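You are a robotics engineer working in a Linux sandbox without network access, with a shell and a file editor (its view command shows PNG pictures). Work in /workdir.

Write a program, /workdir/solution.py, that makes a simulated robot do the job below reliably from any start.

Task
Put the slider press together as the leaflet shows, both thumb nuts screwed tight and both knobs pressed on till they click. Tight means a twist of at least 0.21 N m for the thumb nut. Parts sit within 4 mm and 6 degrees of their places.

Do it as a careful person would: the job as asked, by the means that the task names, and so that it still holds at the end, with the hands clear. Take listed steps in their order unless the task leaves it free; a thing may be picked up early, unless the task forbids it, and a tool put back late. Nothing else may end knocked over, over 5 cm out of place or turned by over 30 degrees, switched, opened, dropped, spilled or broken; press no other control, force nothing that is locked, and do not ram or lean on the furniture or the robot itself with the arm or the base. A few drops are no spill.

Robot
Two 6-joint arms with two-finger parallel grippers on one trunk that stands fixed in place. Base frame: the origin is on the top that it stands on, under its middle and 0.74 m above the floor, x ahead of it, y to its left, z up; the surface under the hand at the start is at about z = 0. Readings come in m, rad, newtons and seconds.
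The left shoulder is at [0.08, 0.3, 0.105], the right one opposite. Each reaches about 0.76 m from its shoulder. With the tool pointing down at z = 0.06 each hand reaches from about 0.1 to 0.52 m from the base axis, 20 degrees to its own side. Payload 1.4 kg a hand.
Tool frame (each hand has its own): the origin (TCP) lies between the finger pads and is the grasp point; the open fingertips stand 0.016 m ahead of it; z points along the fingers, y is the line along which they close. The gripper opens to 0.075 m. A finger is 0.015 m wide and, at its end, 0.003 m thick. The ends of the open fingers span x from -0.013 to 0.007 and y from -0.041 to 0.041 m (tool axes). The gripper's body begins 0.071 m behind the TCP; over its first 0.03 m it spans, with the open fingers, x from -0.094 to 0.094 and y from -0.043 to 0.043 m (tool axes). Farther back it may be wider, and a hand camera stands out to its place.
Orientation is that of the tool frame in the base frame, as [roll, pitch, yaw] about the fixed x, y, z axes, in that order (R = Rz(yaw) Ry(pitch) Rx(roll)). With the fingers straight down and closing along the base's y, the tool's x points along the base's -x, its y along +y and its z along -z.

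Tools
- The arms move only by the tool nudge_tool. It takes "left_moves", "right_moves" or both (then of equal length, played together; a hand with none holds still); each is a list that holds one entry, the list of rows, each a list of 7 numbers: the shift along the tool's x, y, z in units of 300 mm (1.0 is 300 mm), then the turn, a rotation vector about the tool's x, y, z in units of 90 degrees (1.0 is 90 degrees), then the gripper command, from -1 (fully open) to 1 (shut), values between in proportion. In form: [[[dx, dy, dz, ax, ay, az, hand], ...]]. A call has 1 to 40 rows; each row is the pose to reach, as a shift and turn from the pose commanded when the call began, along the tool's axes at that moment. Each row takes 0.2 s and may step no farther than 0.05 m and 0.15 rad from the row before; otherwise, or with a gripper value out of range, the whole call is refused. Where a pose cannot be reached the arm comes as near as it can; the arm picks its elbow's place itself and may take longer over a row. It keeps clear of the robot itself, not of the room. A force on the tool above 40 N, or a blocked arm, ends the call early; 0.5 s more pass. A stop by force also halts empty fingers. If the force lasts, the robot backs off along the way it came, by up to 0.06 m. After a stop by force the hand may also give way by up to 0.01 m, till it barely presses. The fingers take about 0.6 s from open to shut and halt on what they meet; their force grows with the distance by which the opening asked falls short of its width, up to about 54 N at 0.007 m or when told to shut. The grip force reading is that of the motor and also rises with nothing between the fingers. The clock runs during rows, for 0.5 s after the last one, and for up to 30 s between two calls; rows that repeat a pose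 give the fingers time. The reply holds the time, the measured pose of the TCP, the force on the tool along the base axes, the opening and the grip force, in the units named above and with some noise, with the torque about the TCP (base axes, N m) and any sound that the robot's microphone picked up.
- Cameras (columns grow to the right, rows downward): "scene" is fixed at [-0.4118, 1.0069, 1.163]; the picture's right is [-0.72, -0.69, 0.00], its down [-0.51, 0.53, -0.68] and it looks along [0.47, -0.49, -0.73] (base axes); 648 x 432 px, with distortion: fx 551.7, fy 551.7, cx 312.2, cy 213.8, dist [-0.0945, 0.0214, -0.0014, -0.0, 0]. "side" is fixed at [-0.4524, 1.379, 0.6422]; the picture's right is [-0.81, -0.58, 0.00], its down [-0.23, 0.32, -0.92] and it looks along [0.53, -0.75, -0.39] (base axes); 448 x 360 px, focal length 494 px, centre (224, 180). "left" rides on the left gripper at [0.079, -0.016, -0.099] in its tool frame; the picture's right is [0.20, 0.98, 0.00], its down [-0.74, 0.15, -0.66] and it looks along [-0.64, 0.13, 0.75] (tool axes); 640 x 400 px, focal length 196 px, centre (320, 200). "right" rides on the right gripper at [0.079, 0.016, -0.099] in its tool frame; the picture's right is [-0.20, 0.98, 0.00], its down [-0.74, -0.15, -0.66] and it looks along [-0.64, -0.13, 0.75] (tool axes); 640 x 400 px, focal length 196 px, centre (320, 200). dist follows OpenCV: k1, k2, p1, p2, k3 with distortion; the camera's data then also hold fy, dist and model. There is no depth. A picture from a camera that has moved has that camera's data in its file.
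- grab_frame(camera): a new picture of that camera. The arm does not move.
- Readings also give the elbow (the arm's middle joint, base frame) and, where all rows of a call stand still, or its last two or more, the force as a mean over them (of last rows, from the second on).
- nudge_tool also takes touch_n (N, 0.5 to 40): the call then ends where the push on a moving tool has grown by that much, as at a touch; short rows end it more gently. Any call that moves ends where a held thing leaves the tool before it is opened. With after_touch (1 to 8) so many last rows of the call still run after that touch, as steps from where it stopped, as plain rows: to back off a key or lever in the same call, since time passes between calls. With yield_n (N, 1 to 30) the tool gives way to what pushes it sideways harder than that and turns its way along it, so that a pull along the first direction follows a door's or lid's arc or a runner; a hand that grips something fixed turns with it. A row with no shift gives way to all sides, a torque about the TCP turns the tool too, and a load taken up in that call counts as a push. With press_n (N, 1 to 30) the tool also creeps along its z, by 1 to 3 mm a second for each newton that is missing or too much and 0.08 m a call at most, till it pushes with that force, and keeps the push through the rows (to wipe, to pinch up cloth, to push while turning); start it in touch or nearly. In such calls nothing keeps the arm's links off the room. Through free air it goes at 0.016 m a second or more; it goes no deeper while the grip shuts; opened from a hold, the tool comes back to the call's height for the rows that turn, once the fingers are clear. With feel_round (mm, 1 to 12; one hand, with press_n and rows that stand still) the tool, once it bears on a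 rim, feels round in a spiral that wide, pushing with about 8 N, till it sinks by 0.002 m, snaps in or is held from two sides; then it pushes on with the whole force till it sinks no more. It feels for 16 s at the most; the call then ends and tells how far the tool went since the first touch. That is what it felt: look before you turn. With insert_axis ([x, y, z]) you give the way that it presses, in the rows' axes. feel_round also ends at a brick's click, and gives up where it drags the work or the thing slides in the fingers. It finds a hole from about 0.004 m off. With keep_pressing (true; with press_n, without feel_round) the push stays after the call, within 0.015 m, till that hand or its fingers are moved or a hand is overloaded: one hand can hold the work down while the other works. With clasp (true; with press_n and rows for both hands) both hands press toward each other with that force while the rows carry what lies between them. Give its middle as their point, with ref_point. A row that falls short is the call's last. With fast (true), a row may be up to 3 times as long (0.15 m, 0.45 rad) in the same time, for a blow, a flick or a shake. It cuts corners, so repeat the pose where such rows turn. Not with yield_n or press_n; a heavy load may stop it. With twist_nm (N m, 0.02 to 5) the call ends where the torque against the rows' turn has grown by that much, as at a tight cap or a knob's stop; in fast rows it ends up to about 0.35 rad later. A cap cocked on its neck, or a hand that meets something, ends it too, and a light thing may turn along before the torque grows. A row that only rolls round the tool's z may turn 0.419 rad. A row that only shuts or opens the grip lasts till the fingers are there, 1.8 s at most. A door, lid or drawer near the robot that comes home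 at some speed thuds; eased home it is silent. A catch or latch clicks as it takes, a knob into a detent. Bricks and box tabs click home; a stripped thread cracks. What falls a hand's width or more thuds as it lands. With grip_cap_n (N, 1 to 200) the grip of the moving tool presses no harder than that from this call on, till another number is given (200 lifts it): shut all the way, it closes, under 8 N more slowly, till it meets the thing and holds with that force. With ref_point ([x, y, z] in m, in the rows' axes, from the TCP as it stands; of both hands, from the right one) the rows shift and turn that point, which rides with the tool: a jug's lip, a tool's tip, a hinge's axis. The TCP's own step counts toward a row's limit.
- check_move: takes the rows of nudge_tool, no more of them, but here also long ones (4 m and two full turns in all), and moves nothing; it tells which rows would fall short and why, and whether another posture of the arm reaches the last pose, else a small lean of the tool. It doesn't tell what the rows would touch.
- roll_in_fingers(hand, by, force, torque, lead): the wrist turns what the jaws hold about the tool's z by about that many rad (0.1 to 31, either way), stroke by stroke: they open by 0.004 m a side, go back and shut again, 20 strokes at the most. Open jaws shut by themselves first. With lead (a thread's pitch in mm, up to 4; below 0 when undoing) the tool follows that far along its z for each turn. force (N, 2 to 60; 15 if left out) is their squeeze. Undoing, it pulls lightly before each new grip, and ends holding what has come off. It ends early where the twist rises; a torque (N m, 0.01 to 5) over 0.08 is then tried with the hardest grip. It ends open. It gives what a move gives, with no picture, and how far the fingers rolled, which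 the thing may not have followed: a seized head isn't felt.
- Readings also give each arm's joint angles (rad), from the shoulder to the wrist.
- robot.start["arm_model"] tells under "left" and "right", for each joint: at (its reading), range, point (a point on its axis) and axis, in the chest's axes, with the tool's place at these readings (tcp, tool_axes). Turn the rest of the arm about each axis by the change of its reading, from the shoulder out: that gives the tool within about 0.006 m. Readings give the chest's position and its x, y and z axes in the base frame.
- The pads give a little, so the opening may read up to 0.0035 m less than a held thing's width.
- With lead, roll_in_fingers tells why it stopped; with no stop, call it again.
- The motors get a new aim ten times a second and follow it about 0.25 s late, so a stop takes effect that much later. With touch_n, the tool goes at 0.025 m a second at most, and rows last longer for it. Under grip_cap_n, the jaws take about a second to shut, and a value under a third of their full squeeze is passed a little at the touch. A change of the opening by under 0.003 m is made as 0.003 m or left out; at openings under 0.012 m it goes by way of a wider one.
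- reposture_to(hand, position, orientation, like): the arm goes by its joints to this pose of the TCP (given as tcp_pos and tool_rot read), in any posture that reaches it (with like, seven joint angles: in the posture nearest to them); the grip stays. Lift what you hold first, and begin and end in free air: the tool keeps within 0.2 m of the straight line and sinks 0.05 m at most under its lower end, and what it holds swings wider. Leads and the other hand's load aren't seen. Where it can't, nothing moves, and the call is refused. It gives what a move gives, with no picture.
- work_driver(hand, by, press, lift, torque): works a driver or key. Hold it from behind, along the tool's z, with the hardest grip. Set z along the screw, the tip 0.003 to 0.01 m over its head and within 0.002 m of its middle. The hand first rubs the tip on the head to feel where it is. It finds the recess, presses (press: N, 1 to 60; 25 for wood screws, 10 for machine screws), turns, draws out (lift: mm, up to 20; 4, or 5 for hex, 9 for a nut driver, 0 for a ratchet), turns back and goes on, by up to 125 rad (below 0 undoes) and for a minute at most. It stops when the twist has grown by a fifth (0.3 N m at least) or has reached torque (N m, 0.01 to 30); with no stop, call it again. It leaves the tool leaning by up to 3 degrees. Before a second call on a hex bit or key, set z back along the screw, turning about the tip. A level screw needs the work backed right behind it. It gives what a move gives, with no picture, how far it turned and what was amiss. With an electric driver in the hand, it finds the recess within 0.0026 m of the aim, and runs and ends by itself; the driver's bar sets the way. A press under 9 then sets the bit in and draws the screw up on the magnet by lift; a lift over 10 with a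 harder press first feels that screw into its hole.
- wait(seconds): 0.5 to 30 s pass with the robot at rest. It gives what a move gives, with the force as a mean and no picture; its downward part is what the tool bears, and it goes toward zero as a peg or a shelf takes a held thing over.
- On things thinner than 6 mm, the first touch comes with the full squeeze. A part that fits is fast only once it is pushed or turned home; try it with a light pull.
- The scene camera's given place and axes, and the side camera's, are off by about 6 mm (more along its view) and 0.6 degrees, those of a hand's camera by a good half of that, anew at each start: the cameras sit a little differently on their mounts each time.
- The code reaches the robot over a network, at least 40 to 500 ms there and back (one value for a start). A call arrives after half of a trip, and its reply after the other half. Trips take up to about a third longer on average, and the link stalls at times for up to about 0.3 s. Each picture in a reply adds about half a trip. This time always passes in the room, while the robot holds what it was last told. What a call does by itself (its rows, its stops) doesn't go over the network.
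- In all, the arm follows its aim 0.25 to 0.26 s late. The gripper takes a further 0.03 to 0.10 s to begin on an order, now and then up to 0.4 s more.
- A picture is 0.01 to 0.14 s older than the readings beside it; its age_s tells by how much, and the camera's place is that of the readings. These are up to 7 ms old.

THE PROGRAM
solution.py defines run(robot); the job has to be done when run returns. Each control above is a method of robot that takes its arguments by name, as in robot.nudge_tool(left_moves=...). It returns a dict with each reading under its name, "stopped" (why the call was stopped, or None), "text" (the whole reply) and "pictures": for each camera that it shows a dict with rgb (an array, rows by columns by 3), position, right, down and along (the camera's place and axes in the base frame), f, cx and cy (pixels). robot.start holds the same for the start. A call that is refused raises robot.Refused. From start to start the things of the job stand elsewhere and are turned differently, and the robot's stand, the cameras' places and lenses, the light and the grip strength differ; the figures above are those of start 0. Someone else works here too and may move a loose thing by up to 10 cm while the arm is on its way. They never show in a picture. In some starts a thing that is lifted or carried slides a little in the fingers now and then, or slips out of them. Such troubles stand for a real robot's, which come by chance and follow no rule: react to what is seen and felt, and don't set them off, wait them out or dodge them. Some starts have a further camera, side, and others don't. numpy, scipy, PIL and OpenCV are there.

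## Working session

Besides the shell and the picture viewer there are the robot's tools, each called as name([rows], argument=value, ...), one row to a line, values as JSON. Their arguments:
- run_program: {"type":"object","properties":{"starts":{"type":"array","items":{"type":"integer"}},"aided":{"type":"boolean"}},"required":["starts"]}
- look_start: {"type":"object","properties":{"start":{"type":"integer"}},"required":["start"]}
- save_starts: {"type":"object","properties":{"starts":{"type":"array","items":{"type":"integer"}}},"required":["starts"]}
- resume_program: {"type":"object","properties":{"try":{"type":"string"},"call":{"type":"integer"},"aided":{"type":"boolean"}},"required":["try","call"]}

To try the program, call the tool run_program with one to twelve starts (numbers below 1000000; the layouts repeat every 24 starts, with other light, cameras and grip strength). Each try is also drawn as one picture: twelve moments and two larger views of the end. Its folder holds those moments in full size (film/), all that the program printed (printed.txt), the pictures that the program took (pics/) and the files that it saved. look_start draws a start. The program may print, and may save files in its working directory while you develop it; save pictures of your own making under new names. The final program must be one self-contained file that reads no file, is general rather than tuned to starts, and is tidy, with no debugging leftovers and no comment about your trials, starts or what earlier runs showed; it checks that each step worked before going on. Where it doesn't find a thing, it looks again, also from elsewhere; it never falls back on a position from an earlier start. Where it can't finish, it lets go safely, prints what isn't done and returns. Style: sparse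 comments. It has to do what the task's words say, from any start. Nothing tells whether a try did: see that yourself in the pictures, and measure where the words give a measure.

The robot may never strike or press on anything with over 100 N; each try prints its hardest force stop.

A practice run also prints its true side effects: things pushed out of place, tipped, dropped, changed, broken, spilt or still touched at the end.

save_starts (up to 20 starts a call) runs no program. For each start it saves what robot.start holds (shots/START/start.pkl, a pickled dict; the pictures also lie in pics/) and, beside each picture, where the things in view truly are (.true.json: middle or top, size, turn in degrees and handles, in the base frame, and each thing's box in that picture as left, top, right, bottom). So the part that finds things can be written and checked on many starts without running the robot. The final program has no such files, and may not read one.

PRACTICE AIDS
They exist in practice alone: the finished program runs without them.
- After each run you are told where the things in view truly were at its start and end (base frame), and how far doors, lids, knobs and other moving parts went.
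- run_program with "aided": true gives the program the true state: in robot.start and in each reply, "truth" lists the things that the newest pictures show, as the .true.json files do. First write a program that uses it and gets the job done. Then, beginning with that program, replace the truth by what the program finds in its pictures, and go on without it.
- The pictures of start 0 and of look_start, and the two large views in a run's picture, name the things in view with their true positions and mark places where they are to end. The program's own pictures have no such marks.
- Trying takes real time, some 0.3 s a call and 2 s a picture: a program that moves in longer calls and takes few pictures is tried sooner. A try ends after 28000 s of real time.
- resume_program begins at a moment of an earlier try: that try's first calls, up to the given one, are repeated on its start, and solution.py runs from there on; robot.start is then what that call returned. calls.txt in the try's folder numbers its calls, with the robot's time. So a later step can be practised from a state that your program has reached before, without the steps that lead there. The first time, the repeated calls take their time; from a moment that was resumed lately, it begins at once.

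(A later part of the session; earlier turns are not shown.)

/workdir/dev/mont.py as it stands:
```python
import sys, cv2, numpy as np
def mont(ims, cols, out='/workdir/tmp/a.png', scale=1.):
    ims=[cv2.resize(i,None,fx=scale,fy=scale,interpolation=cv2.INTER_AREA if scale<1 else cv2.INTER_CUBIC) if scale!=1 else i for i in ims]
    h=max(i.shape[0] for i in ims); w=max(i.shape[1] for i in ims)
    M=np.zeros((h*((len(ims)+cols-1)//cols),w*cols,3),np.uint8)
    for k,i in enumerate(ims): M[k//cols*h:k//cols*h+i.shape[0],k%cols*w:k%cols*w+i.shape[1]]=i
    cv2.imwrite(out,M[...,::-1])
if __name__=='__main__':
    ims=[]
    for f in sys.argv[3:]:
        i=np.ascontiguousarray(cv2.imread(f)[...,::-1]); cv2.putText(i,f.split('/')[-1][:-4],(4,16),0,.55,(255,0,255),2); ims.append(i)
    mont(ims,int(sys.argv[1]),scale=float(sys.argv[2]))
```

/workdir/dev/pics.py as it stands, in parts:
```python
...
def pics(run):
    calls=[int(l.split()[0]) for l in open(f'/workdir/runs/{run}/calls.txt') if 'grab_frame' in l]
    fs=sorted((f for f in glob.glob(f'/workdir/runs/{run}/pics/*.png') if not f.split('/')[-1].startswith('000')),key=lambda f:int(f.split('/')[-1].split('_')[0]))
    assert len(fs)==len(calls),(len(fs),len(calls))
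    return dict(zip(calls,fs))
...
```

run_program(starts=[221,222,223,224,225,226,227,228,229,230,231,244])

```text
start 221: the program ran to its end; ended at 1891 s after 822 calls; force stops 0; side effects: none; picture: runs/037_start221/film.png
truly, at the start (base frame, m): press bridge middle [0.572, 0.346, 0.012], turned -25.0 degrees; forming disc middle [0.17, 0.356, 0.006], turned -95.0 degrees; forming ring middle [0.243, 0.492, 0.026], turned -3.0 degrees; plunger middle [0.184, -0.192, 0.061], turned 57.0 degrees; guide bush middle [0.353, 0.306, 0.019], turned 94.0 degrees; forming disc middle [0.391, 0.472, 0.014], turned -3.0 degrees; forming ring middle [0.279, 0.298, 0.029], turned 152.0 degrees; plunger middle [0.366, -0.211, 0.061], turned 3.0 degrees; guide bush middle [0.203, 0.136, 0.011], turned 38.0 degrees; thumb nut middle [0.515, -0.046, 0.008], turned 105.0 degrees; press knob middle [0.34, -0.399, 0.025], turned -94.0 degrees; thumb nut middle [0.224, -0.382, 0.016], turned 110.0 degrees; press knob middle [0.448, -0.366, 0.025], turned -56.0 degrees; blue board middle [0.312, -0.284, 0.004], turned -70.0 degrees; blue board middle [0.388, 0.365, 0.004], turned -90.0 degrees; press base middle [0.358, 0.05, 0.065], turned -90.0 degrees
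truly, at the end (base frame, m): press bridge middle [0.358, 0.051, 0.109], turned -90.0 degrees; forming disc middle [0.358, 0.008, 0.031], turned -132.0 degrees; forming ring middle [0.358, 0.092, 0.04], turned -162.0 degrees; plunger middle [0.358, 0.008, 0.09], turned 74.0 degrees; guide bush middle [0.358, 0.008, 0.114], turned 51.0 degrees; forming disc middle [0.358, 0.092, 0.031], turned -56.0 degrees; forming ring middle [0.358, 0.007, 0.04], turned -174.0 degrees; plunger middle [0.357, 0.092, 0.09], turned 34.0 degrees; guide bush middle [0.357, 0.093, 0.114], turned 60.0 degrees; thumb nut middle [0.358, 0.157, 0.122], turned 108.0 degrees; press knob middle [0.358, 0.008, 0.146], turned -26.0 degrees; thumb nut middle [0.358, -0.057, 0.122], turned -166.0 degrees; press knob middle [0.357, 0.092, 0.146], turned 2.0 degrees; blue board middle [0.388, 0.365, 0.004], turned -90.0 degrees; blue board middle [0.312, -0.284, 0.004], turned -70.0 degrees
The press is together.

start 222: the program ran to its end; ended at 1715 s after 797 calls; force stops 0; side effects: none; picture: runs/037_start222/film.png
truly, at the start (base frame, m): press bridge middle [0.5, 0.718, 0.012], turned -41.0 degrees; forming disc middle [0.163, 0.267, 0.006], turned 173.0 degrees; forming ring middle [0.16, 0.382, 0.021], turned -104.0 degrees; plunger middle [0.277, 0.071, 0.061], turned -162.0 degrees; guide bush middle [0.158, 0.785, 0.011], turned 83.0 degrees; forming disc middle [0.484, 0.234, 0.006], turned -26.0 degrees; forming ring middle [0.27, 0.7, 0.029], turned -127.0 degrees; plunger middle [0.214, -0.112, 0.061], turned -109.0 degrees; guide bush middle [0.268, 0.617, 0.019], turned 124.0 degrees; thumb nut middle [0.125, -0.025, 0.016], turned 22.0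 degrees; press knob middle [0.232, -0.005, 0.025], turned 169.0 degrees; thumb nut middle [0.346, -0.054, 0.016], turned -76.0 degrees; press knob middle [0.509, 0.111, 0.017], turned -173.0 degrees; press base middle [0.358, 0.3, 0.065], turned -90.0 degrees; leaflet middle [0.659, 0.314, 0.133], turned -92.0 degrees; blue board middle [0.255, -0.028, 0.004], turned -111.0 degrees
truly, at the end (base frame, m): press bridge middle [0.358, 0.301, 0.109], turned 90.0 degrees; forming disc middle [0.357, 0.342, 0.031], turned 133.0 degrees; forming ring middle [0.357, 0.258, 0.04], turned -148.0 degrees; plunger middle [0.358, 0.258, 0.09], turned -134.0 degrees; guide bush middle [0.358, 0.343, 0.114], turned 19.0 degrees; forming disc middle [0.357, 0.258, 0.031], turned -73.0 degrees; forming ring middle [0.358, 0.342, 0.04], turned 21.0 degrees; plunger middle [0.358, 0.342, 0.09], turned -30.0 degrees; guide bush middle [0.358, 0.258, 0.114], turned 65.0 degrees; thumb nut middle [0.358, 0.193, 0.122], turned 59.0 degrees; press knob middle [0.358, 0.258, 0.146], turned -141.0 degrees; thumb nut middle [0.358, 0.407, 0.122], turned -22.0 degrees; press knob middle [0.358, 0.342, 0.146], turned -147.0 degrees; blue board middle [0.322, 0.68, 0.004], turned -95.0 degrees; ground round panel middle [0.258, -0.87, 0.034], turned -90.0 degrees; panel holder middle [0.258, -0.87, 0.008], turned -90.0 degrees
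The press is together.

start 223: the program ran to its end; ended at 1834 s after 795 calls; force stops 0; side effects: none; picture: runs/037_start223/film.png
truly, at the start (base frame, m): press bridge middle [0.594, 0.184, 0.011], turned -39.0 degrees; forming disc middle [0.219, -0.016, 0.006], turned 105.0 degrees; forming ring middle [0.201, 0.337, 0.021], turned 36.0 degrees; plunger middle [0.29, -0.607, 0.061], turned -9.0 degrees; guide bush middle [0.478, 0.346, 0.011], turned 153.0 degrees; forming disc middle [0.1, -0.023, 0.006], turned 99.0 degrees; forming ring middle [0.147, 0.157, 0.021], turned -111.0 degrees; plunger middle [0.602, -0.487, 0.053], turned 26.0 degrees; guide bush middle [0.493, -0.05, 0.011], turned 76.0 degrees; thumb nut middle [0.291, -0.43, 0.016], turned 62.0 degrees; press knob middle [0.142, -0.219, 0.017], turned 88.0 degrees; thumb nut middle [0.424, -0.433, 0.016], turned -83.0 degrees; press knob middle [0.471, -0.24, 0.017], turned 179.0 degrees; blue board middle [0.401, 0.176, 0.004], turned -90.0 degrees; press base middle [0.358, -0.15, 0.065], turned -90.0 degrees; blue board middle [0.306, -0.502, 0.004], turned -105.0 degrees
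truly, at the end (base frame, m): press bridge middle [0.358, -0.149, 0.109], turned -90.0 degrees; forming disc middle [0.358, -0.108, 0.031], turned 25.0 degrees; forming ring middle [0.358, -0.192, 0.04], turned -116.0 degrees; plunger middle [0.357, -0.108, 0.09], turned 73.0 degrees; guide bush middle [0.357, -0.192, 0.114], turned 90.0 degrees; forming disc middle [0.358, -0.192, 0.031], turned -125.0 degrees; forming ring middle [0.358, -0.108, 0.04], turned -128.0 degrees; plunger middle [0.358, -0.192, 0.09], turned 64.0 degrees; guide bush middle [0.358, -0.108, 0.114], turned 50.0 degrees; thumb nut middle [0.358, -0.043, 0.122], turned 112.0 degrees; press knob middle [0.358, -0.192, 0.146], turned -146.0 degrees; thumb nut middle [0.358, -0.257, 0.122], turned -70.0 degrees; press knob middle [0.357, -0.108, 0.146], turned 167.0 degrees; blue board middle [0.306, -0.502, 0.004], turned -105.0 degrees; plain patty middle [0.163, 0.94, 0.017], turned -90.0 degrees; plain patty middle [0.163, 1.025, 0.017], turned -90.0 degrees
The press is together.

start 224: the program ran to its end; ended at 1830 s after 807 calls; force stops 0; side effects: none; picture: runs/037_start224/film.png
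truly, at the start (base frame, m): press bridge middle [0.559, 0.517, 0.012], turned -167.0 degrees; forming disc middle [0.307, 0.686, 0.006], turned 159.0 degrees; forming ring middle [0.365, 0.366, 0.029], turned 9.0 degrees; plunger middle [0.511, -0.059, 0.061], turned 51.0 degrees; guide bush middle [0.332, 0.53, 0.019], turned -70.0 degrees; forming disc middle [0.171, 0.446, 0.006], turned -63.0 degrees; forming ring middle [0.478, 0.254, 0.021], turned -26.0 degrees; plunger middle [0.394, -0.144, 0.061], turned -53.0 degrees; guide bush middle [0.398, 0.436, 0.019], turned -7.0 degrees; thumb nut middle [0.419, -0.294, 0.016], turned 11.0 degrees; press knob middle [0.174, 0.023, 0.017], turned 26.0 degrees; thumb nut middle [0.273, -0.214, 0.016], turned 19.0 degrees; press knob middle [0.238, -0.002, 0.017], turned -56.0 degrees; blue board middle [0.388, -0.165, 0.004], turned -90.0 degrees; press base middle [0.358, 0.15, 0.065], turned -90.0 degrees; blue board middle [0.388, 0.465, 0.004], turned -90.0 degrees
truly, at the end (base frame, m): press bridge middle [0.358, 0.15, 0.109], turned 90.0 degrees; forming disc middle [0.357, 0.192, 0.031], turned 178.0 degrees; forming ring middle [0.358, 0.108, 0.04], turned 21.0 degrees; plunger middle [0.357, 0.192, 0.09], turned 72.0 degrees; guide bush middle [0.357, 0.108, 0.114], turned -136.0 degrees; forming disc middle [0.358, 0.108, 0.031], turned -93.0 degrees; forming ring middle [0.357, 0.192, 0.04], turned 13.0 degrees; plunger middle [0.357, 0.108, 0.09], turned -24.0 degrees; guide bush middle [0.357, 0.192, 0.114], turned -42.0 degrees; thumb nut middle [0.358, 0.257, 0.122], turned 112.0 degrees; press knob middle [0.357, 0.108, 0.146], turned 67.0 degrees; thumb nut middle [0.358, 0.043, 0.122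], turned 32.0 degrees; press knob middle [0.357, 0.192, 0.146], turned -14.0 degrees; blue board middle [0.388, 0.465, 0.004], turned -90.0 degrees; ground round panel middle [0.258, -1.02, 0.034], turned -90.0 degrees
bridge: the left arm does not reach there
The press is together.

start 225: the program ran to its end; ended at 1813 s after 846 calls; force stops 0; side effects: none; picture: runs/037_start225/film.png
truly, at the start (base frame, m): press bridge middle [0.156, 0.572, 0.012], turned 177.0 degrees; forming disc middle [0.222, 0.432, 0.006], turned -103.0 degrees; forming ring middle [0.423, 0.788, 0.025], turned 133.0 degrees; plunger middle [0.428, 0.067, 0.061], turned -82.0 degrees; guide bush middle [0.531, 0.53, 0.011], turned 30.0 degrees; forming disc middle [0.528, 0.705, 0.013], turned -83.0 degrees; forming ring middle [0.292, 0.778, 0.029], turned 65.0 degrees; plunger middle [0.263, 0.079, 0.061], turned -19.0 degrees; guide bush middle [0.366, 0.605, 0.019], turned -109.0 degrees; thumb nut middle [0.246, 0.248, 0.008], turned -114.0 degrees; press knob middle [0.338, 0.086, 0.025], turned -13.0 degrees; thumb nut middle [0.239, 0.15, 0.008], turned 82.0 degrees; press knob middle [0.198, 0.055, 0.025], turned 10.0 degrees; blue board middle [0.366, 0.638, 0.004], turned -101.0 degrees; blue board middle [0.329, -0.032, 0.004], turned -88.0 degrees; press base middle [0.358, 0.3, 0.065], turned -90.0 degrees
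truly, at the end (base frame, m): press bridge middle [0.358, 0.301, 0.109], turned -90.0 degrees; forming disc middle [0.358, 0.259, 0.031], turned -125.0 degrees; forming ring middle [0.358, 0.342, 0.04], turned 46.0 degrees; plunger middle [0.358, 0.342, 0.09], turned -43.0 degrees; guide bush middle [0.358, 0.343, 0.114], turned 28.0 degrees; forming ring middle [0.358, 0.258, 0.04], turned -55.0 degrees; plunger middle [0.358, 0.259, 0.09], turned 19.0 degrees; guide bush middle [0.358, 0.259, 0.114], turned -161.0 degrees; thumb nut middle [0.358, 0.407, 0.122], turned 4.0 degrees; press knob middle [0.358, 0.342, 0.146], turned 28.0 degrees; thumb nut middle [0.358, 0.193, 0.122], turned 77.0 degrees; press knob middle [0.358, 0.259, 0.146], turned 59.0 degrees; blue board middle [0.366, 0.638, 0.004], turned -101.0 degrees; ground round panel middle [0.258, -0.87, 0.034], turned -90.0 degrees; panel holder middle [0.258, -0.87, 0.008], turned -90.0 degrees; ground chuck panel middle [0.343, -0.87, 0.034], turned -90.0 degrees
left ring: a ring is not where it was
left thumb nut: a thumb nut slipped out of the fingers
The press is together.

start 226: the program ran to its end; ended at 1535 s after 785 calls; force stops 0; side effects: none; picture: runs/037_start226/film.png
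truly, at the start (base frame, m): press bridge middle [0.565, 0.627, 0.01], turned 62.0 degrees; forming disc middle [0.181, 0.363, 0.006], turned -145.0 degrees; forming ring middle [0.213, 0.562, 0.027], turned -3.0 degrees; plunger middle [0.475, 0.319, 0.053], turned 160.0 degrees; guide bush middle [0.344, 0.76, 0.011], turned -134.0 degrees; forming disc middle [0.437, 0.658, 0.014], turned 70.0 degrees; forming ring middle [0.116, 0.662, 0.021], turned 55.0 degrees; plunger middle [0.358, -0.174, 0.061], turned -94.0 degrees; guide bush middle [0.465, 0.387, 0.011], turned 54.0 degrees; thumb nut middle [0.456, 0.125, 0.008], turned 91.0 degrees; press knob middle [0.12, 0.187, 0.017], turned -165.0 degrees; thumb nut middle [0.617, -0.136, 0.008], turned 145.0 degrees; press knob middle [0.187, -0.173, 0.025], turned 0.0 degrees; blue board middle [0.367, 0.605, 0.004], turned -93.0 degrees; blue board middle [0.289, -0.085, 0.004], turned -71.0 degrees; press base middle [0.358, 0.25, 0.065], turned -90.0 degrees
truly, at the end (base frame, m): press bridge middle [0.357, 0.249, 0.109], turned -90.0 degrees; forming disc middle [0.358, 0.207, 0.031], turned -177.0 degrees; forming ring middle [0.357, 0.292, 0.04], turned -35.0 degrees; plunger middle [0.357, 0.207, 0.09], turned 137.0 degrees; guide bush middle [0.357, 0.291, 0.114], turned 156.0 degrees; forming disc middle [0.358, 0.292, 0.031], turned 120.0 degrees; forming ring middle [0.357, 0.208, 0.04], turned -14.0 degrees; plunger middle [0.357, 0.291, 0.09], turned -37.0 degrees; guide bush middle [0.357, 0.208, 0.114], turned 55.0 degrees; thumb nut middle [0.358, 0.143, 0.122], turned 32.0 degrees; press knob middle [0.357, 0.291, 0.146], turned -142.0 degrees; thumb nut middle [0.358, 0.357, 0.122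], turned -114.0 degrees; press knob middle [0.357, 0.207, 0.146], turned 56.0 degrees; blue board middle [0.367, 0.605, 0.004], turned -93.0 degrees; ground round panel middle [0.258, -0.92, 0.034], turned -90.0 degrees; panel holder middle [0.258, -0.92, 0.008], turned -90.0 degrees
The press is together.

start 227: the program ran to its end; ended at 1837 s after 854 calls; force stops 0; side effects: none; picture: runs/037_start227/film.png
truly, at the start (base frame, m): press bridge middle [0.575, 0.282, 0.012], turned 23.0 degrees; forming disc middle [0.394, 0.246, 0.014], turned 107.0 degrees; forming ring middle [0.503, 0.016, 0.021], turned -121.0 degrees; plunger middle [0.453, -0.244, 0.057], turned 130.0 degrees; guide bush middle [0.286, 0.189, 0.019], turned 135.0 degrees; forming disc middle [0.118, 0.167, 0.006], turned -40.0 degrees; forming ring middle [0.197, 0.037, 0.021], turned -1.0 degrees; plunger middle [0.22, -0.443, 0.061], turned -111.0 degrees; guide bush middle [0.375, 0.417, 0.019], turned -56.0 degrees; thumb nut middle [0.453, -0.45, 0.016], turned 20.0 degrees; press knob middle [0.375, -0.385, 0.025], turned -145.0 degrees; thumb nut middle [0.378, -0.486, 0.016], turned 110.0 degrees; press knob middle [0.558, -0.494, 0.017], turned 91.0 degrees; blue board middle [0.394, 0.286, 0.004], turned -92.0 degrees; blue board middle [0.35, -0.393, 0.004], turned -95.0 degrees; press base middle [0.358, -0.05, 0.065], turned -90.0 degrees
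truly, at the end (base frame, m): press bridge middle [0.358, -0.05, 0.109], turned -90.0 degrees; forming ring middle [0.358, -0.092, 0.04], turned -139.0 degrees; plunger middle [0.358, -0.093, 0.09], turned 86.0 degrees; guide bush middle [0.357, -0.009, 0.114], turned 116.0 degrees; forming ring middle [0.358, -0.008, 0.04], turned 9.0 degrees; plunger middle [0.357, -0.009, 0.09], turned -30.0 degrees; guide bush middle [0.358, -0.093, 0.114], turned -132.0 degrees; thumb nut middle [0.358, -0.157, 0.122], turned 59.0 degrees; press knob middle [0.357, -0.009, 0.146], turned -95.0 degrees; thumb nut middle [0.358, 0.057, 0.122], turned 169.0 degrees; press knob middle [0.358, -0.093, 0.146], turned 143.0 degrees; blue board middle [0.35, -0.393, 0.004], turned -95.0 degrees
right thumb nut: a thumb nut slipped out of the fingers
The press is together.

start 228: the program ran to its end; ended at 1778 s after 845 calls; force stops 0; side effects: none; picture: runs/037_start228/film.png
truly, at the start (base frame, m): press bridge middle [0.445, 0.519, 0.013], turned -115.0 degrees; forming disc middle [0.278, 0.373, 0.014], turned 132.0 degrees; forming ring middle [0.438, 0.233, 0.029], turned -120.0 degrees; plunger middle [0.26, -0.171, 0.061], turned -68.0 degrees; guide bush middle [0.187, 0.184, 0.011], turned 30.0 degrees; forming disc middle [0.497, 0.086, 0.006], turned 136.0 degrees; forming ring middle [0.183, 0.101, 0.021], turned -51.0 degrees; plunger middle [0.388, -0.199, 0.061], turned 37.0 degrees; guide bush middle [0.669, 0.367, 0.011], turned 131.0 degrees; thumb nut middle [0.303, -0.257, 0.016], turned -125.0 degrees; press knob middle [0.136, -0.166, 0.017], turned 120.0 degrees; thumb nut middle [0.611, -0.311, 0.008], turned -163.0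 degrees; press knob middle [0.516, -0.242, 0.025], turned -127.0 degrees; blue board middle [0.398, -0.252, 0.004], turned -88.0 degrees; blue board middle [0.388, 0.365, 0.004], turned -90.0 degrees; press base middle [0.358, 0.05, 0.065], turned -90.0 degrees
truly, at the end (base frame, m): press bridge middle [0.358, 0.05, 0.109], turned 90.0 degrees; forming disc middle [0.358, 0.008, 0.031], turned 150.0 degrees; forming ring middle [0.358, 0.092, 0.04], turned -120.0 degrees; plunger middle [0.359, 0.008, 0.09], turned -56.0 degrees; guide bush middle [0.359, 0.008, 0.114], turned -1.0 degrees; forming disc middle [0.358, 0.092, 0.031], turned 166.0 degrees; forming ring middle [0.358, 0.007, 0.04], turned -70.0 degrees; plunger middle [0.358, 0.091, 0.09], turned 67.0 degrees; guide bush middle [0.358, 0.092, 0.114], turned 89.0 degrees; thumb nut middle [0.358, -0.057, 0.122], turned -113.0 degrees; press knob middle [0.359, 0.008, 0.146], turned -177.0 degrees; thumb nut middle [0.358, 0.157, 0.122], turned -120.0 degrees; press knob middle [0.358, 0.091, 0.146], turned -82.0 degrees; blue board middle [0.388, 0.365, 0.004], turned -90.0 degrees
left disc: a disc is not where it was
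The press is together.

start 229: the program ran to its end; ended at 2131 s after 1020 calls; force stops 0; side effects: none; picture: runs/037_start229/film.png
truly, at the start (base frame, m): press bridge middle [0.456, 0.595, 0.014], turned -94.0 degrees; forming disc middle [0.339, 0.641, 0.014], turned 70.0 degrees; forming ring middle [0.33, 0.801, 0.021], turned -102.0 degrees; plunger middle [0.233, -0.114, 0.061], turned 107.0 degrees; guide bush middle [0.394, 0.551, 0.019], turned 140.0 degrees; forming disc middle [0.479, 0.353, 0.006], turned 64.0 degrees; forming ring middle [0.245, 0.625, 0.029], turned -109.0 degrees; plunger middle [0.419, -0.167, 0.061], turned 102.0 degrees; guide bush middle [0.4, 0.724, 0.019], turned 73.0 degrees; thumb nut middle [0.175, 0.159, 0.008], turned 150.0 degrees; press knob middle [0.496, 0.001, 0.025], turned -56.0 degrees; thumb nut middle [0.481, 0.107, 0.011], turned 160.0 degrees; press knob middle [0.351, -0.153, 0.025], turned 112.0 degrees; press base middle [0.358, 0.3, 0.065], turned -90.0 degrees; leaflet middle [0.666, 0.294, 0.133], turned -89.0 degrees; blue board middle [0.356, -0.036, 0.004], turned -91.0 degrees
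truly, at the end (base frame, m): press bridge middle [0.358, 0.299, 0.109], turned 90.0 degrees; forming disc middle [0.358, 0.341, 0.031], turned 98.0 degrees; forming ring middle [0.358, 0.342, 0.04], turned -158.0 degrees; plunger middle [0.358, 0.257, 0.09], turned 159.0 degrees; guide bush middle [0.358, 0.257, 0.114], turned 92.0 degrees; forming disc middle [0.358, 0.257, 0.031], turned 5.0 degrees; forming ring middle [0.358, 0.258, 0.04], turned -164.0 degrees; plunger middle [0.358, 0.341, 0.09], turned 164.0 degrees; guide bush middle [0.358, 0.341, 0.114], turned 36.0 degrees; thumb nut middle [0.358, 0.407, 0.122], turned 128.0 degrees; press knob middle [0.358, 0.257, 0.146], turned -29.0 degrees; thumb nut middle [0.358, 0.193, 0.122], turned 40.0 degrees; press knob middle [0.358, 0.341, 0.146], turned -178.0 degrees; blue board middle [0.351, 0.602, 0.004], turned -94.0 degrees; ground round panel middle [0.258, -0.87, 0.034], turned -90.0 degrees; panel holder middle [0.258, -0.87, 0.008], turned -90.0 degrees
right ring: a ring is not where it was
left ring: a ring slipped out of the fingers
right thumb nut: a thumb nut slipped out of the fingers
left thumb nut: a thumb nut slipped out of the fingers
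left thumb nut: a thumb nut slipped out of the fingers
left thumb nut: no thumb nut has been found
left thumb nut: no thumb nut has been found
The press is together.

start 230: the program ran to its end; ended at 1833 s after 851 calls; force stops 0; side effects: none; picture: runs/037_start230/film.png
truly, at the start (base frame, m): press bridge middle [0.515, 0.255, 0.014], turned -89.0 degrees; forming ring middle [0.083, 0.134, 0.021], turned -55.0 degrees; plunger middle [0.133, -0.481, 0.053], turned -129.0 degrees; guide bush middle [0.354, 0.35, 0.011], turned -95.0 degrees; forming disc middle [0.448, 0.041, 0.014], turned 106.0 degrees; forming ring middle [0.624, 0.07, 0.021], turned -54.0 degrees; plunger middle [0.343, -0.614, 0.061], turned -170.0 degrees; guide bush middle [0.158, 0.316, 0.011], turned -140.0 degrees; thumb nut middle [0.23, -0.135, 0.008], turned 131.0 degrees; press knob middle [0.253, -0.542, 0.025], turned -79.0 degrees; thumb nut middle [0.467, -0.225, 0.008], turned -61.0 degrees; press knob middle [0.248, -0.605, 0.025], turned -111.0 degrees; blue board middle [0.388, 0.165, 0.004], turned -90.0 degrees; press base middle [0.358, -0.15, 0.065], turned -90.0 degrees; leaflet middle [0.636, -0.24, 0.133], turned -80.0 degrees; blue board middle [0.304, -0.503, 0.004], turned -97.0 degrees
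truly, at the end (base frame, m): press bridge middle [0.357, -0.149, 0.109], turned -90.0 degrees; forming ring middle [0.357, -0.108, 0.04], turned -69.0 degrees; plunger middle [0.356, -0.108, 0.09], turned -25.0 degrees; forming disc middle [0.357, -0.192, 0.031], turned -164.0 degrees; forming ring middle [0.357, -0.192, 0.04], turned -88.0 degrees; plunger middle [0.357, -0.192, 0.09], turned -100.0 degrees; guide bush middle [0.357, -0.192, 0.114], turned 140.0 degrees; thumb nut middle [0.357, -0.043, 0.122], turned 103.0 degrees; press knob middle [0.356, -0.108, 0.146], turned 10.0 degrees; thumb nut middle [0.357, -0.257, 0.122], turned -133.0 degrees; press knob middle [0.357, -0.192, 0.146], turned -22.0 degrees; blue board middle [0.304, -0.503, 0.004], turned -97.0 degrees; plain patty middle [0.163, 0.94, 0.017], turned -90.0 degrees; cheese-topped patty middle [0.253, 0.94, 0.018], turned -90.0 degrees; plain patty middle [0.163, 1.025, 0.017], turned -90.0 degrees
The press is together.

start 231: the program ran to its end; ended at 1820 s after 787 calls; force stops 0; side effects: none; picture: runs/037_start231/film.png
truly, at the start (base frame, m): press bridge middle [0.419, 0.622, 0.012], turned -47.0 degrees; forming disc middle [0.493, 0.193, 0.006], turned 143.0 degrees; forming ring middle [0.184, 0.353, 0.021], turned 99.0 degrees; plunger middle [0.31, -0.074, 0.061], turned 75.0 degrees; guide bush middle [0.172, 0.535, 0.011], turned 132.0 degrees; forming disc middle [0.175, 0.177, 0.006], turned 114.0 degrees; forming ring middle [0.565, 0.447, 0.026], turned 19.0 degrees; plunger middle [0.222, -0.319, 0.061], turned -46.0 degrees; guide bush middle [0.328, 0.372, 0.019], turned -102.0 degrees; thumb nut middle [0.517, 0.055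, 0.008], turned -17.0 degrees; press knob middle [0.221, 0.055, 0.017], turned 1.0 degrees; thumb nut middle [0.281, -0.195, 0.016], turned -86.0 degrees; press knob middle [0.352, -0.251, 0.025], turned -38.0 degrees; blue board middle [0.315, -0.204, 0.004], turned -75.0 degrees; press base middle [0.358, 0.15, 0.065], turned -90.0 degrees; blue board middle [0.403, 0.457, 0.004], turned -90.0 degrees
truly, at the end (base frame, m): press bridge middle [0.358, 0.151, 0.109], turned -90.0 degrees; forming disc middle [0.358, 0.192, 0.031], turned 36.0 degrees; forming ring middle [0.358, 0.108, 0.04], turned 75.0 degrees; plunger middle [0.358, 0.109, 0.09], turned 96.0 degrees; guide bush middle [0.359, 0.108, 0.114], turned 39.0 degrees; forming disc middle [0.358, 0.108, 0.031], turned 177.0 degrees; forming ring middle [0.358, 0.192, 0.04], turned 14.0 degrees; plunger middle [0.358, 0.193, 0.09], turned 54.0 degrees; guide bush middle [0.358, 0.193, 0.114], turned -134.0 degrees; thumb nut middle [0.358, 0.043, 0.122], turned -37.0 degrees; press knob middle [0.358, 0.109, 0.146], turned 22.0 degrees; thumb nut middle [0.358, 0.257, 0.122], turned -44.0 degrees; press knob middle [0.358, 0.193, 0.146], turned -1.0 degrees; blue board middle [0.403, 0.457, 0.004], turned -90.0 degrees; ground round panel middle [0.258, -1.02, 0.034], turned -90.0 degrees
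The press is together.

start 244: the program ran to its end; ended at 1774 s after 840 calls; force stops 0; side effects: none; picture: runs/037_start244/film.png
truly, at the start (base frame, m): press bridge middle [0.223, 0.545, 0.013], turned -3.0 degrees; forming disc middle [0.478, 0.293, 0.006], turned 122.0 degrees; forming ring middle [0.596, 0.586, 0.021], turned -87.0 degrees; plunger middle [0.473, 0.191, 0.053], turned 14.0 degrees; guide bush middle [0.48, 0.479, 0.019], turned -107.0 degrees; forming disc middle [0.146, 0.369, 0.006], turned 129.0 degrees; forming ring middle [0.446, 0.547, 0.029], turned 17.0 degrees; plunger middle [0.334, -0.196, 0.061], turned -178.0 degrees; guide bush middle [0.411, 0.781, 0.011], turned -67.0 degrees; thumb nut middle [0.229, -0.168, 0.016], turned -137.0 degrees; press knob middle [0.423, -0.087, 0.025], turned -137.0 degrees; thumb nut middle [0.606, -0.143, 0.008], turned 79.0 degrees; press knob middle [0.419, 0.067, 0.017], turned 153.0 degrees; blue board middle [0.388, 0.565, 0.004], turned -90.0 degrees; blue board middle [0.306, -0.083, 0.004], turned -115.0 degrees; press base middle [0.358, 0.25, 0.065], turned -90.0 degrees
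truly, at the end (base frame, m): press bridge middle [0.359, 0.25, 0.109], turned -90.0 degrees; forming disc middle [0.358, 0.208, 0.031], turned 154.0 degrees; forming ring middle [0.358, 0.292, 0.04], turned -119.0 degrees; plunger middle [0.358, 0.208, 0.09], turned 16.0 degrees; guide bush middle [0.358, 0.208, 0.114], turned -148.0 degrees; forming disc middle [0.358, 0.292, 0.031], turned -71.0 degrees; forming ring middle [0.358, 0.208, 0.04], turned 118.0 degrees; plunger middle [0.359, 0.292, 0.09], turned -121.0 degrees; guide bush middle [0.359, 0.292, 0.114], turned -132.0 degrees; thumb nut middle [0.358, 0.143, 0.122], turned -120.0 degrees; press knob middle [0.359, 0.292, 0.146], turned -89.0 degrees; thumb nut middle [0.358, 0.357, 0.122], turned 175.0 degrees; press knob middle [0.358, 0.208, 0.146], turned 162.0 degrees; blue board middle [0.388, 0.565, 0.004], turned -90.0 degrees; ground round panel middle [0.258, -0.92, 0.034], turned -90.0 degrees; panel holder middle [0.258, -0.92, 0.008], turned -90.0 degrees
The press is together.
```

View /workdir/runs/037_start230/film.png

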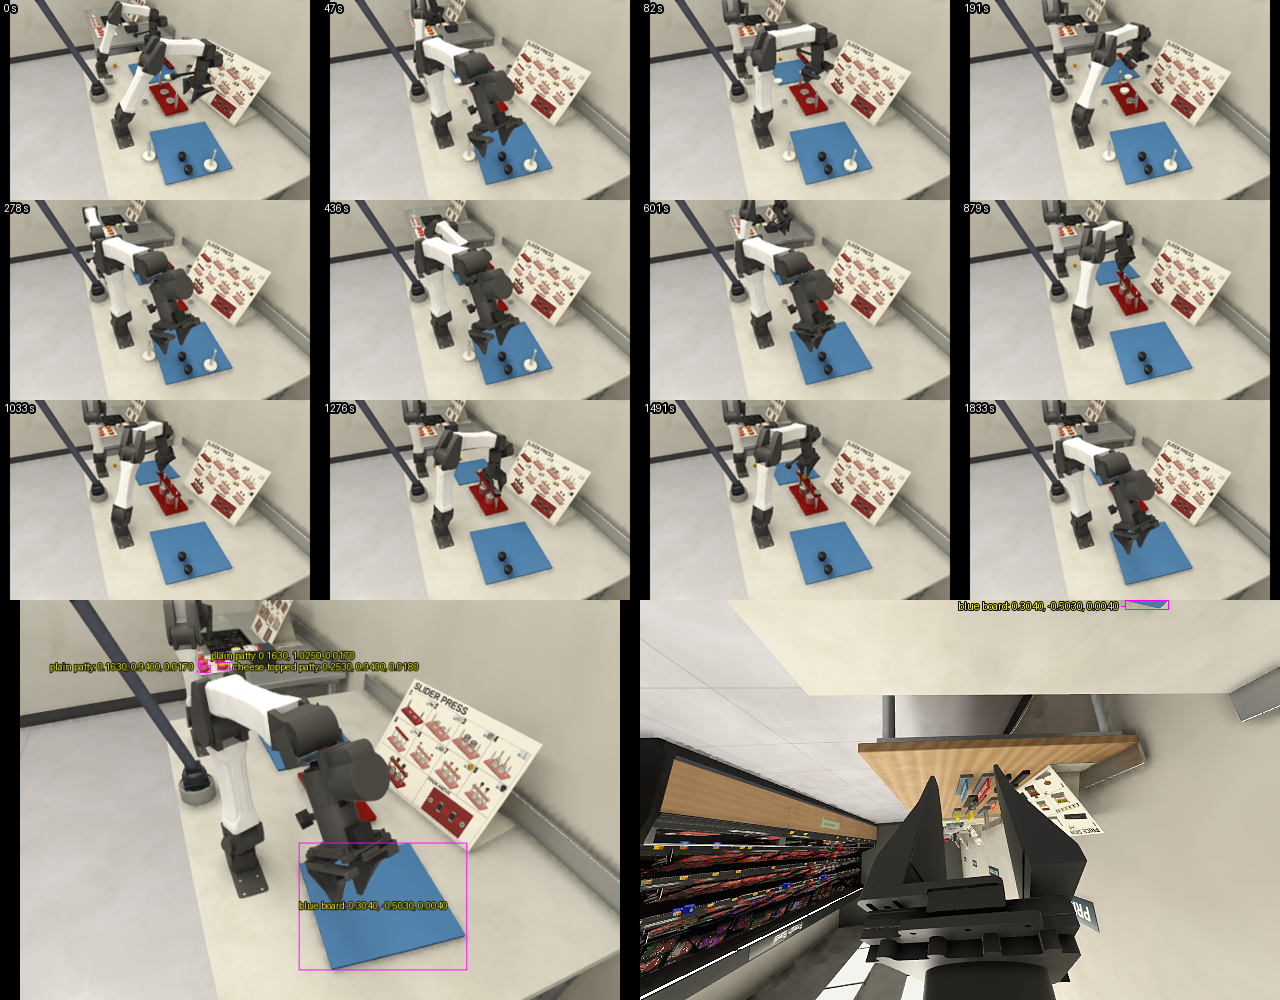

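```bash
cd /workdir; cat dev/pics.py; ls runs/037_start230 runs/037_start230/film; ls runs/037_start230/pics | grep -c png; tail -5 runs/037_start230/calls.txt
```

```text
import sys,glob,cv2,numpy as np
from mont import mont
def pics(run):
    calls=[int(l.split()[0]) for l in open(f'/workdir/runs/{run}/calls.txt') if 'grab_frame' in l]
    fs=sorted((f for f in glob.glob(f'/workdir/runs/{run}/pics/*.png') if not f.split('/')[-1].startswith('000')),key=lambda f:int(f.split('/')[-1].split('_')[0]))
    assert len(fs)==len(calls),(len(fs),len(calls))
    return dict(zip(calls,fs))
if __name__=='__main__':
    P=pics(sys.argv[1]); x0,y0,x1,y1=map(int,sys.argv[2].split(',')); ims=[]
    for n in sys.argv[5:]:
        i=np.ascontiguousarray(cv2.imread(P[int(n)])[y0:y1,x0:x1,::-1]); i=cv2.resize(i,None,fx=float(sys.argv[4]),fy=float(sys.argv[4]),interpolation=cv2.INTER_CUBIC); cv2.putText(i,n,(4,16),0,.55,(255,0,255),2); ims.append(i)
    mont(ims,int(sys.argv[3]))
runs/037_start230:
calls.txt
film
film.png
pics
printed.txt
solution.py

runs/037_start230/film:
00_0s.png
01_47s.png
02_82s.png
03_191s.png
04_278s.png
05_436s.png
06_601s.png
07_879s.png
08_1033s.png
09_1276s.png
10_1491s.png
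11_1833s.png
185
847 1826.0 s nudge_tool
848 1827.3 s nudge_tool
849 1828.9 s nudge_tool
850 1829.1 s grab_frame
851 1833.3 s nudge_tool
```

```bash
cd /workdir/dev; cat > e.py <<'E'
import cv2,numpy as np
from pics import pics
from mont import mont
ims=[]
for run in ['037_start225','037_start227','037_start230','035_start183']:
    P=pics(run); ks=sorted(P)
    for k in ks[-3:]:
        i=np.ascontiguousarray(cv2.imread(P[k])[:,:,::-1]); 
        i=cv2.resize(i[40:300,150:490],None,fx=1.4,fy=1.4,interpolation=cv2.INTER_CUBIC)
        cv2.putText(i,f'{run[-3:]} {k} {P[k].split("_")[-1]}',(4,16),0,.55,(255,0,255),2); ims.append(i)
mont(ims,3)
E
python3 e.py; grep -n "def " ../src/n_job.py
```

```text
12:    def __init__(self, robot):
16:    def work(self):
27:    def assemble(self):
46:    def advance(self, seat):
70:    def recover(self, trouble, seat):
90:    def empty(self, arm):
105:    def close_on(self, move):
130:    def lift_clear(self, arm):
137:    def pick(self, move):
146:    def best_spin(self, arm, T, **how):
152:    def put_down(self, arm, choices):
165:        def goal(z):
180:    def insert(self, arm, seat):
188:        def tool_at(z):
191:        def goal(z):
238:    def middle_of(self, shape, seat):
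245:    def leave(self, arm, part, seat, top=np.inf):
256:    def check_plungers(self, bridge):
266:    def holds_on_seat(self, seat):
273:    def tighten(self, seat):
288:        def goal(turn):
292:        def twist():
323:    def press_home(self, seat):
327:        def clicked():
340:        def goal(z):
343:        def height():
355:    def finish(self):
366:def run(robot):
```

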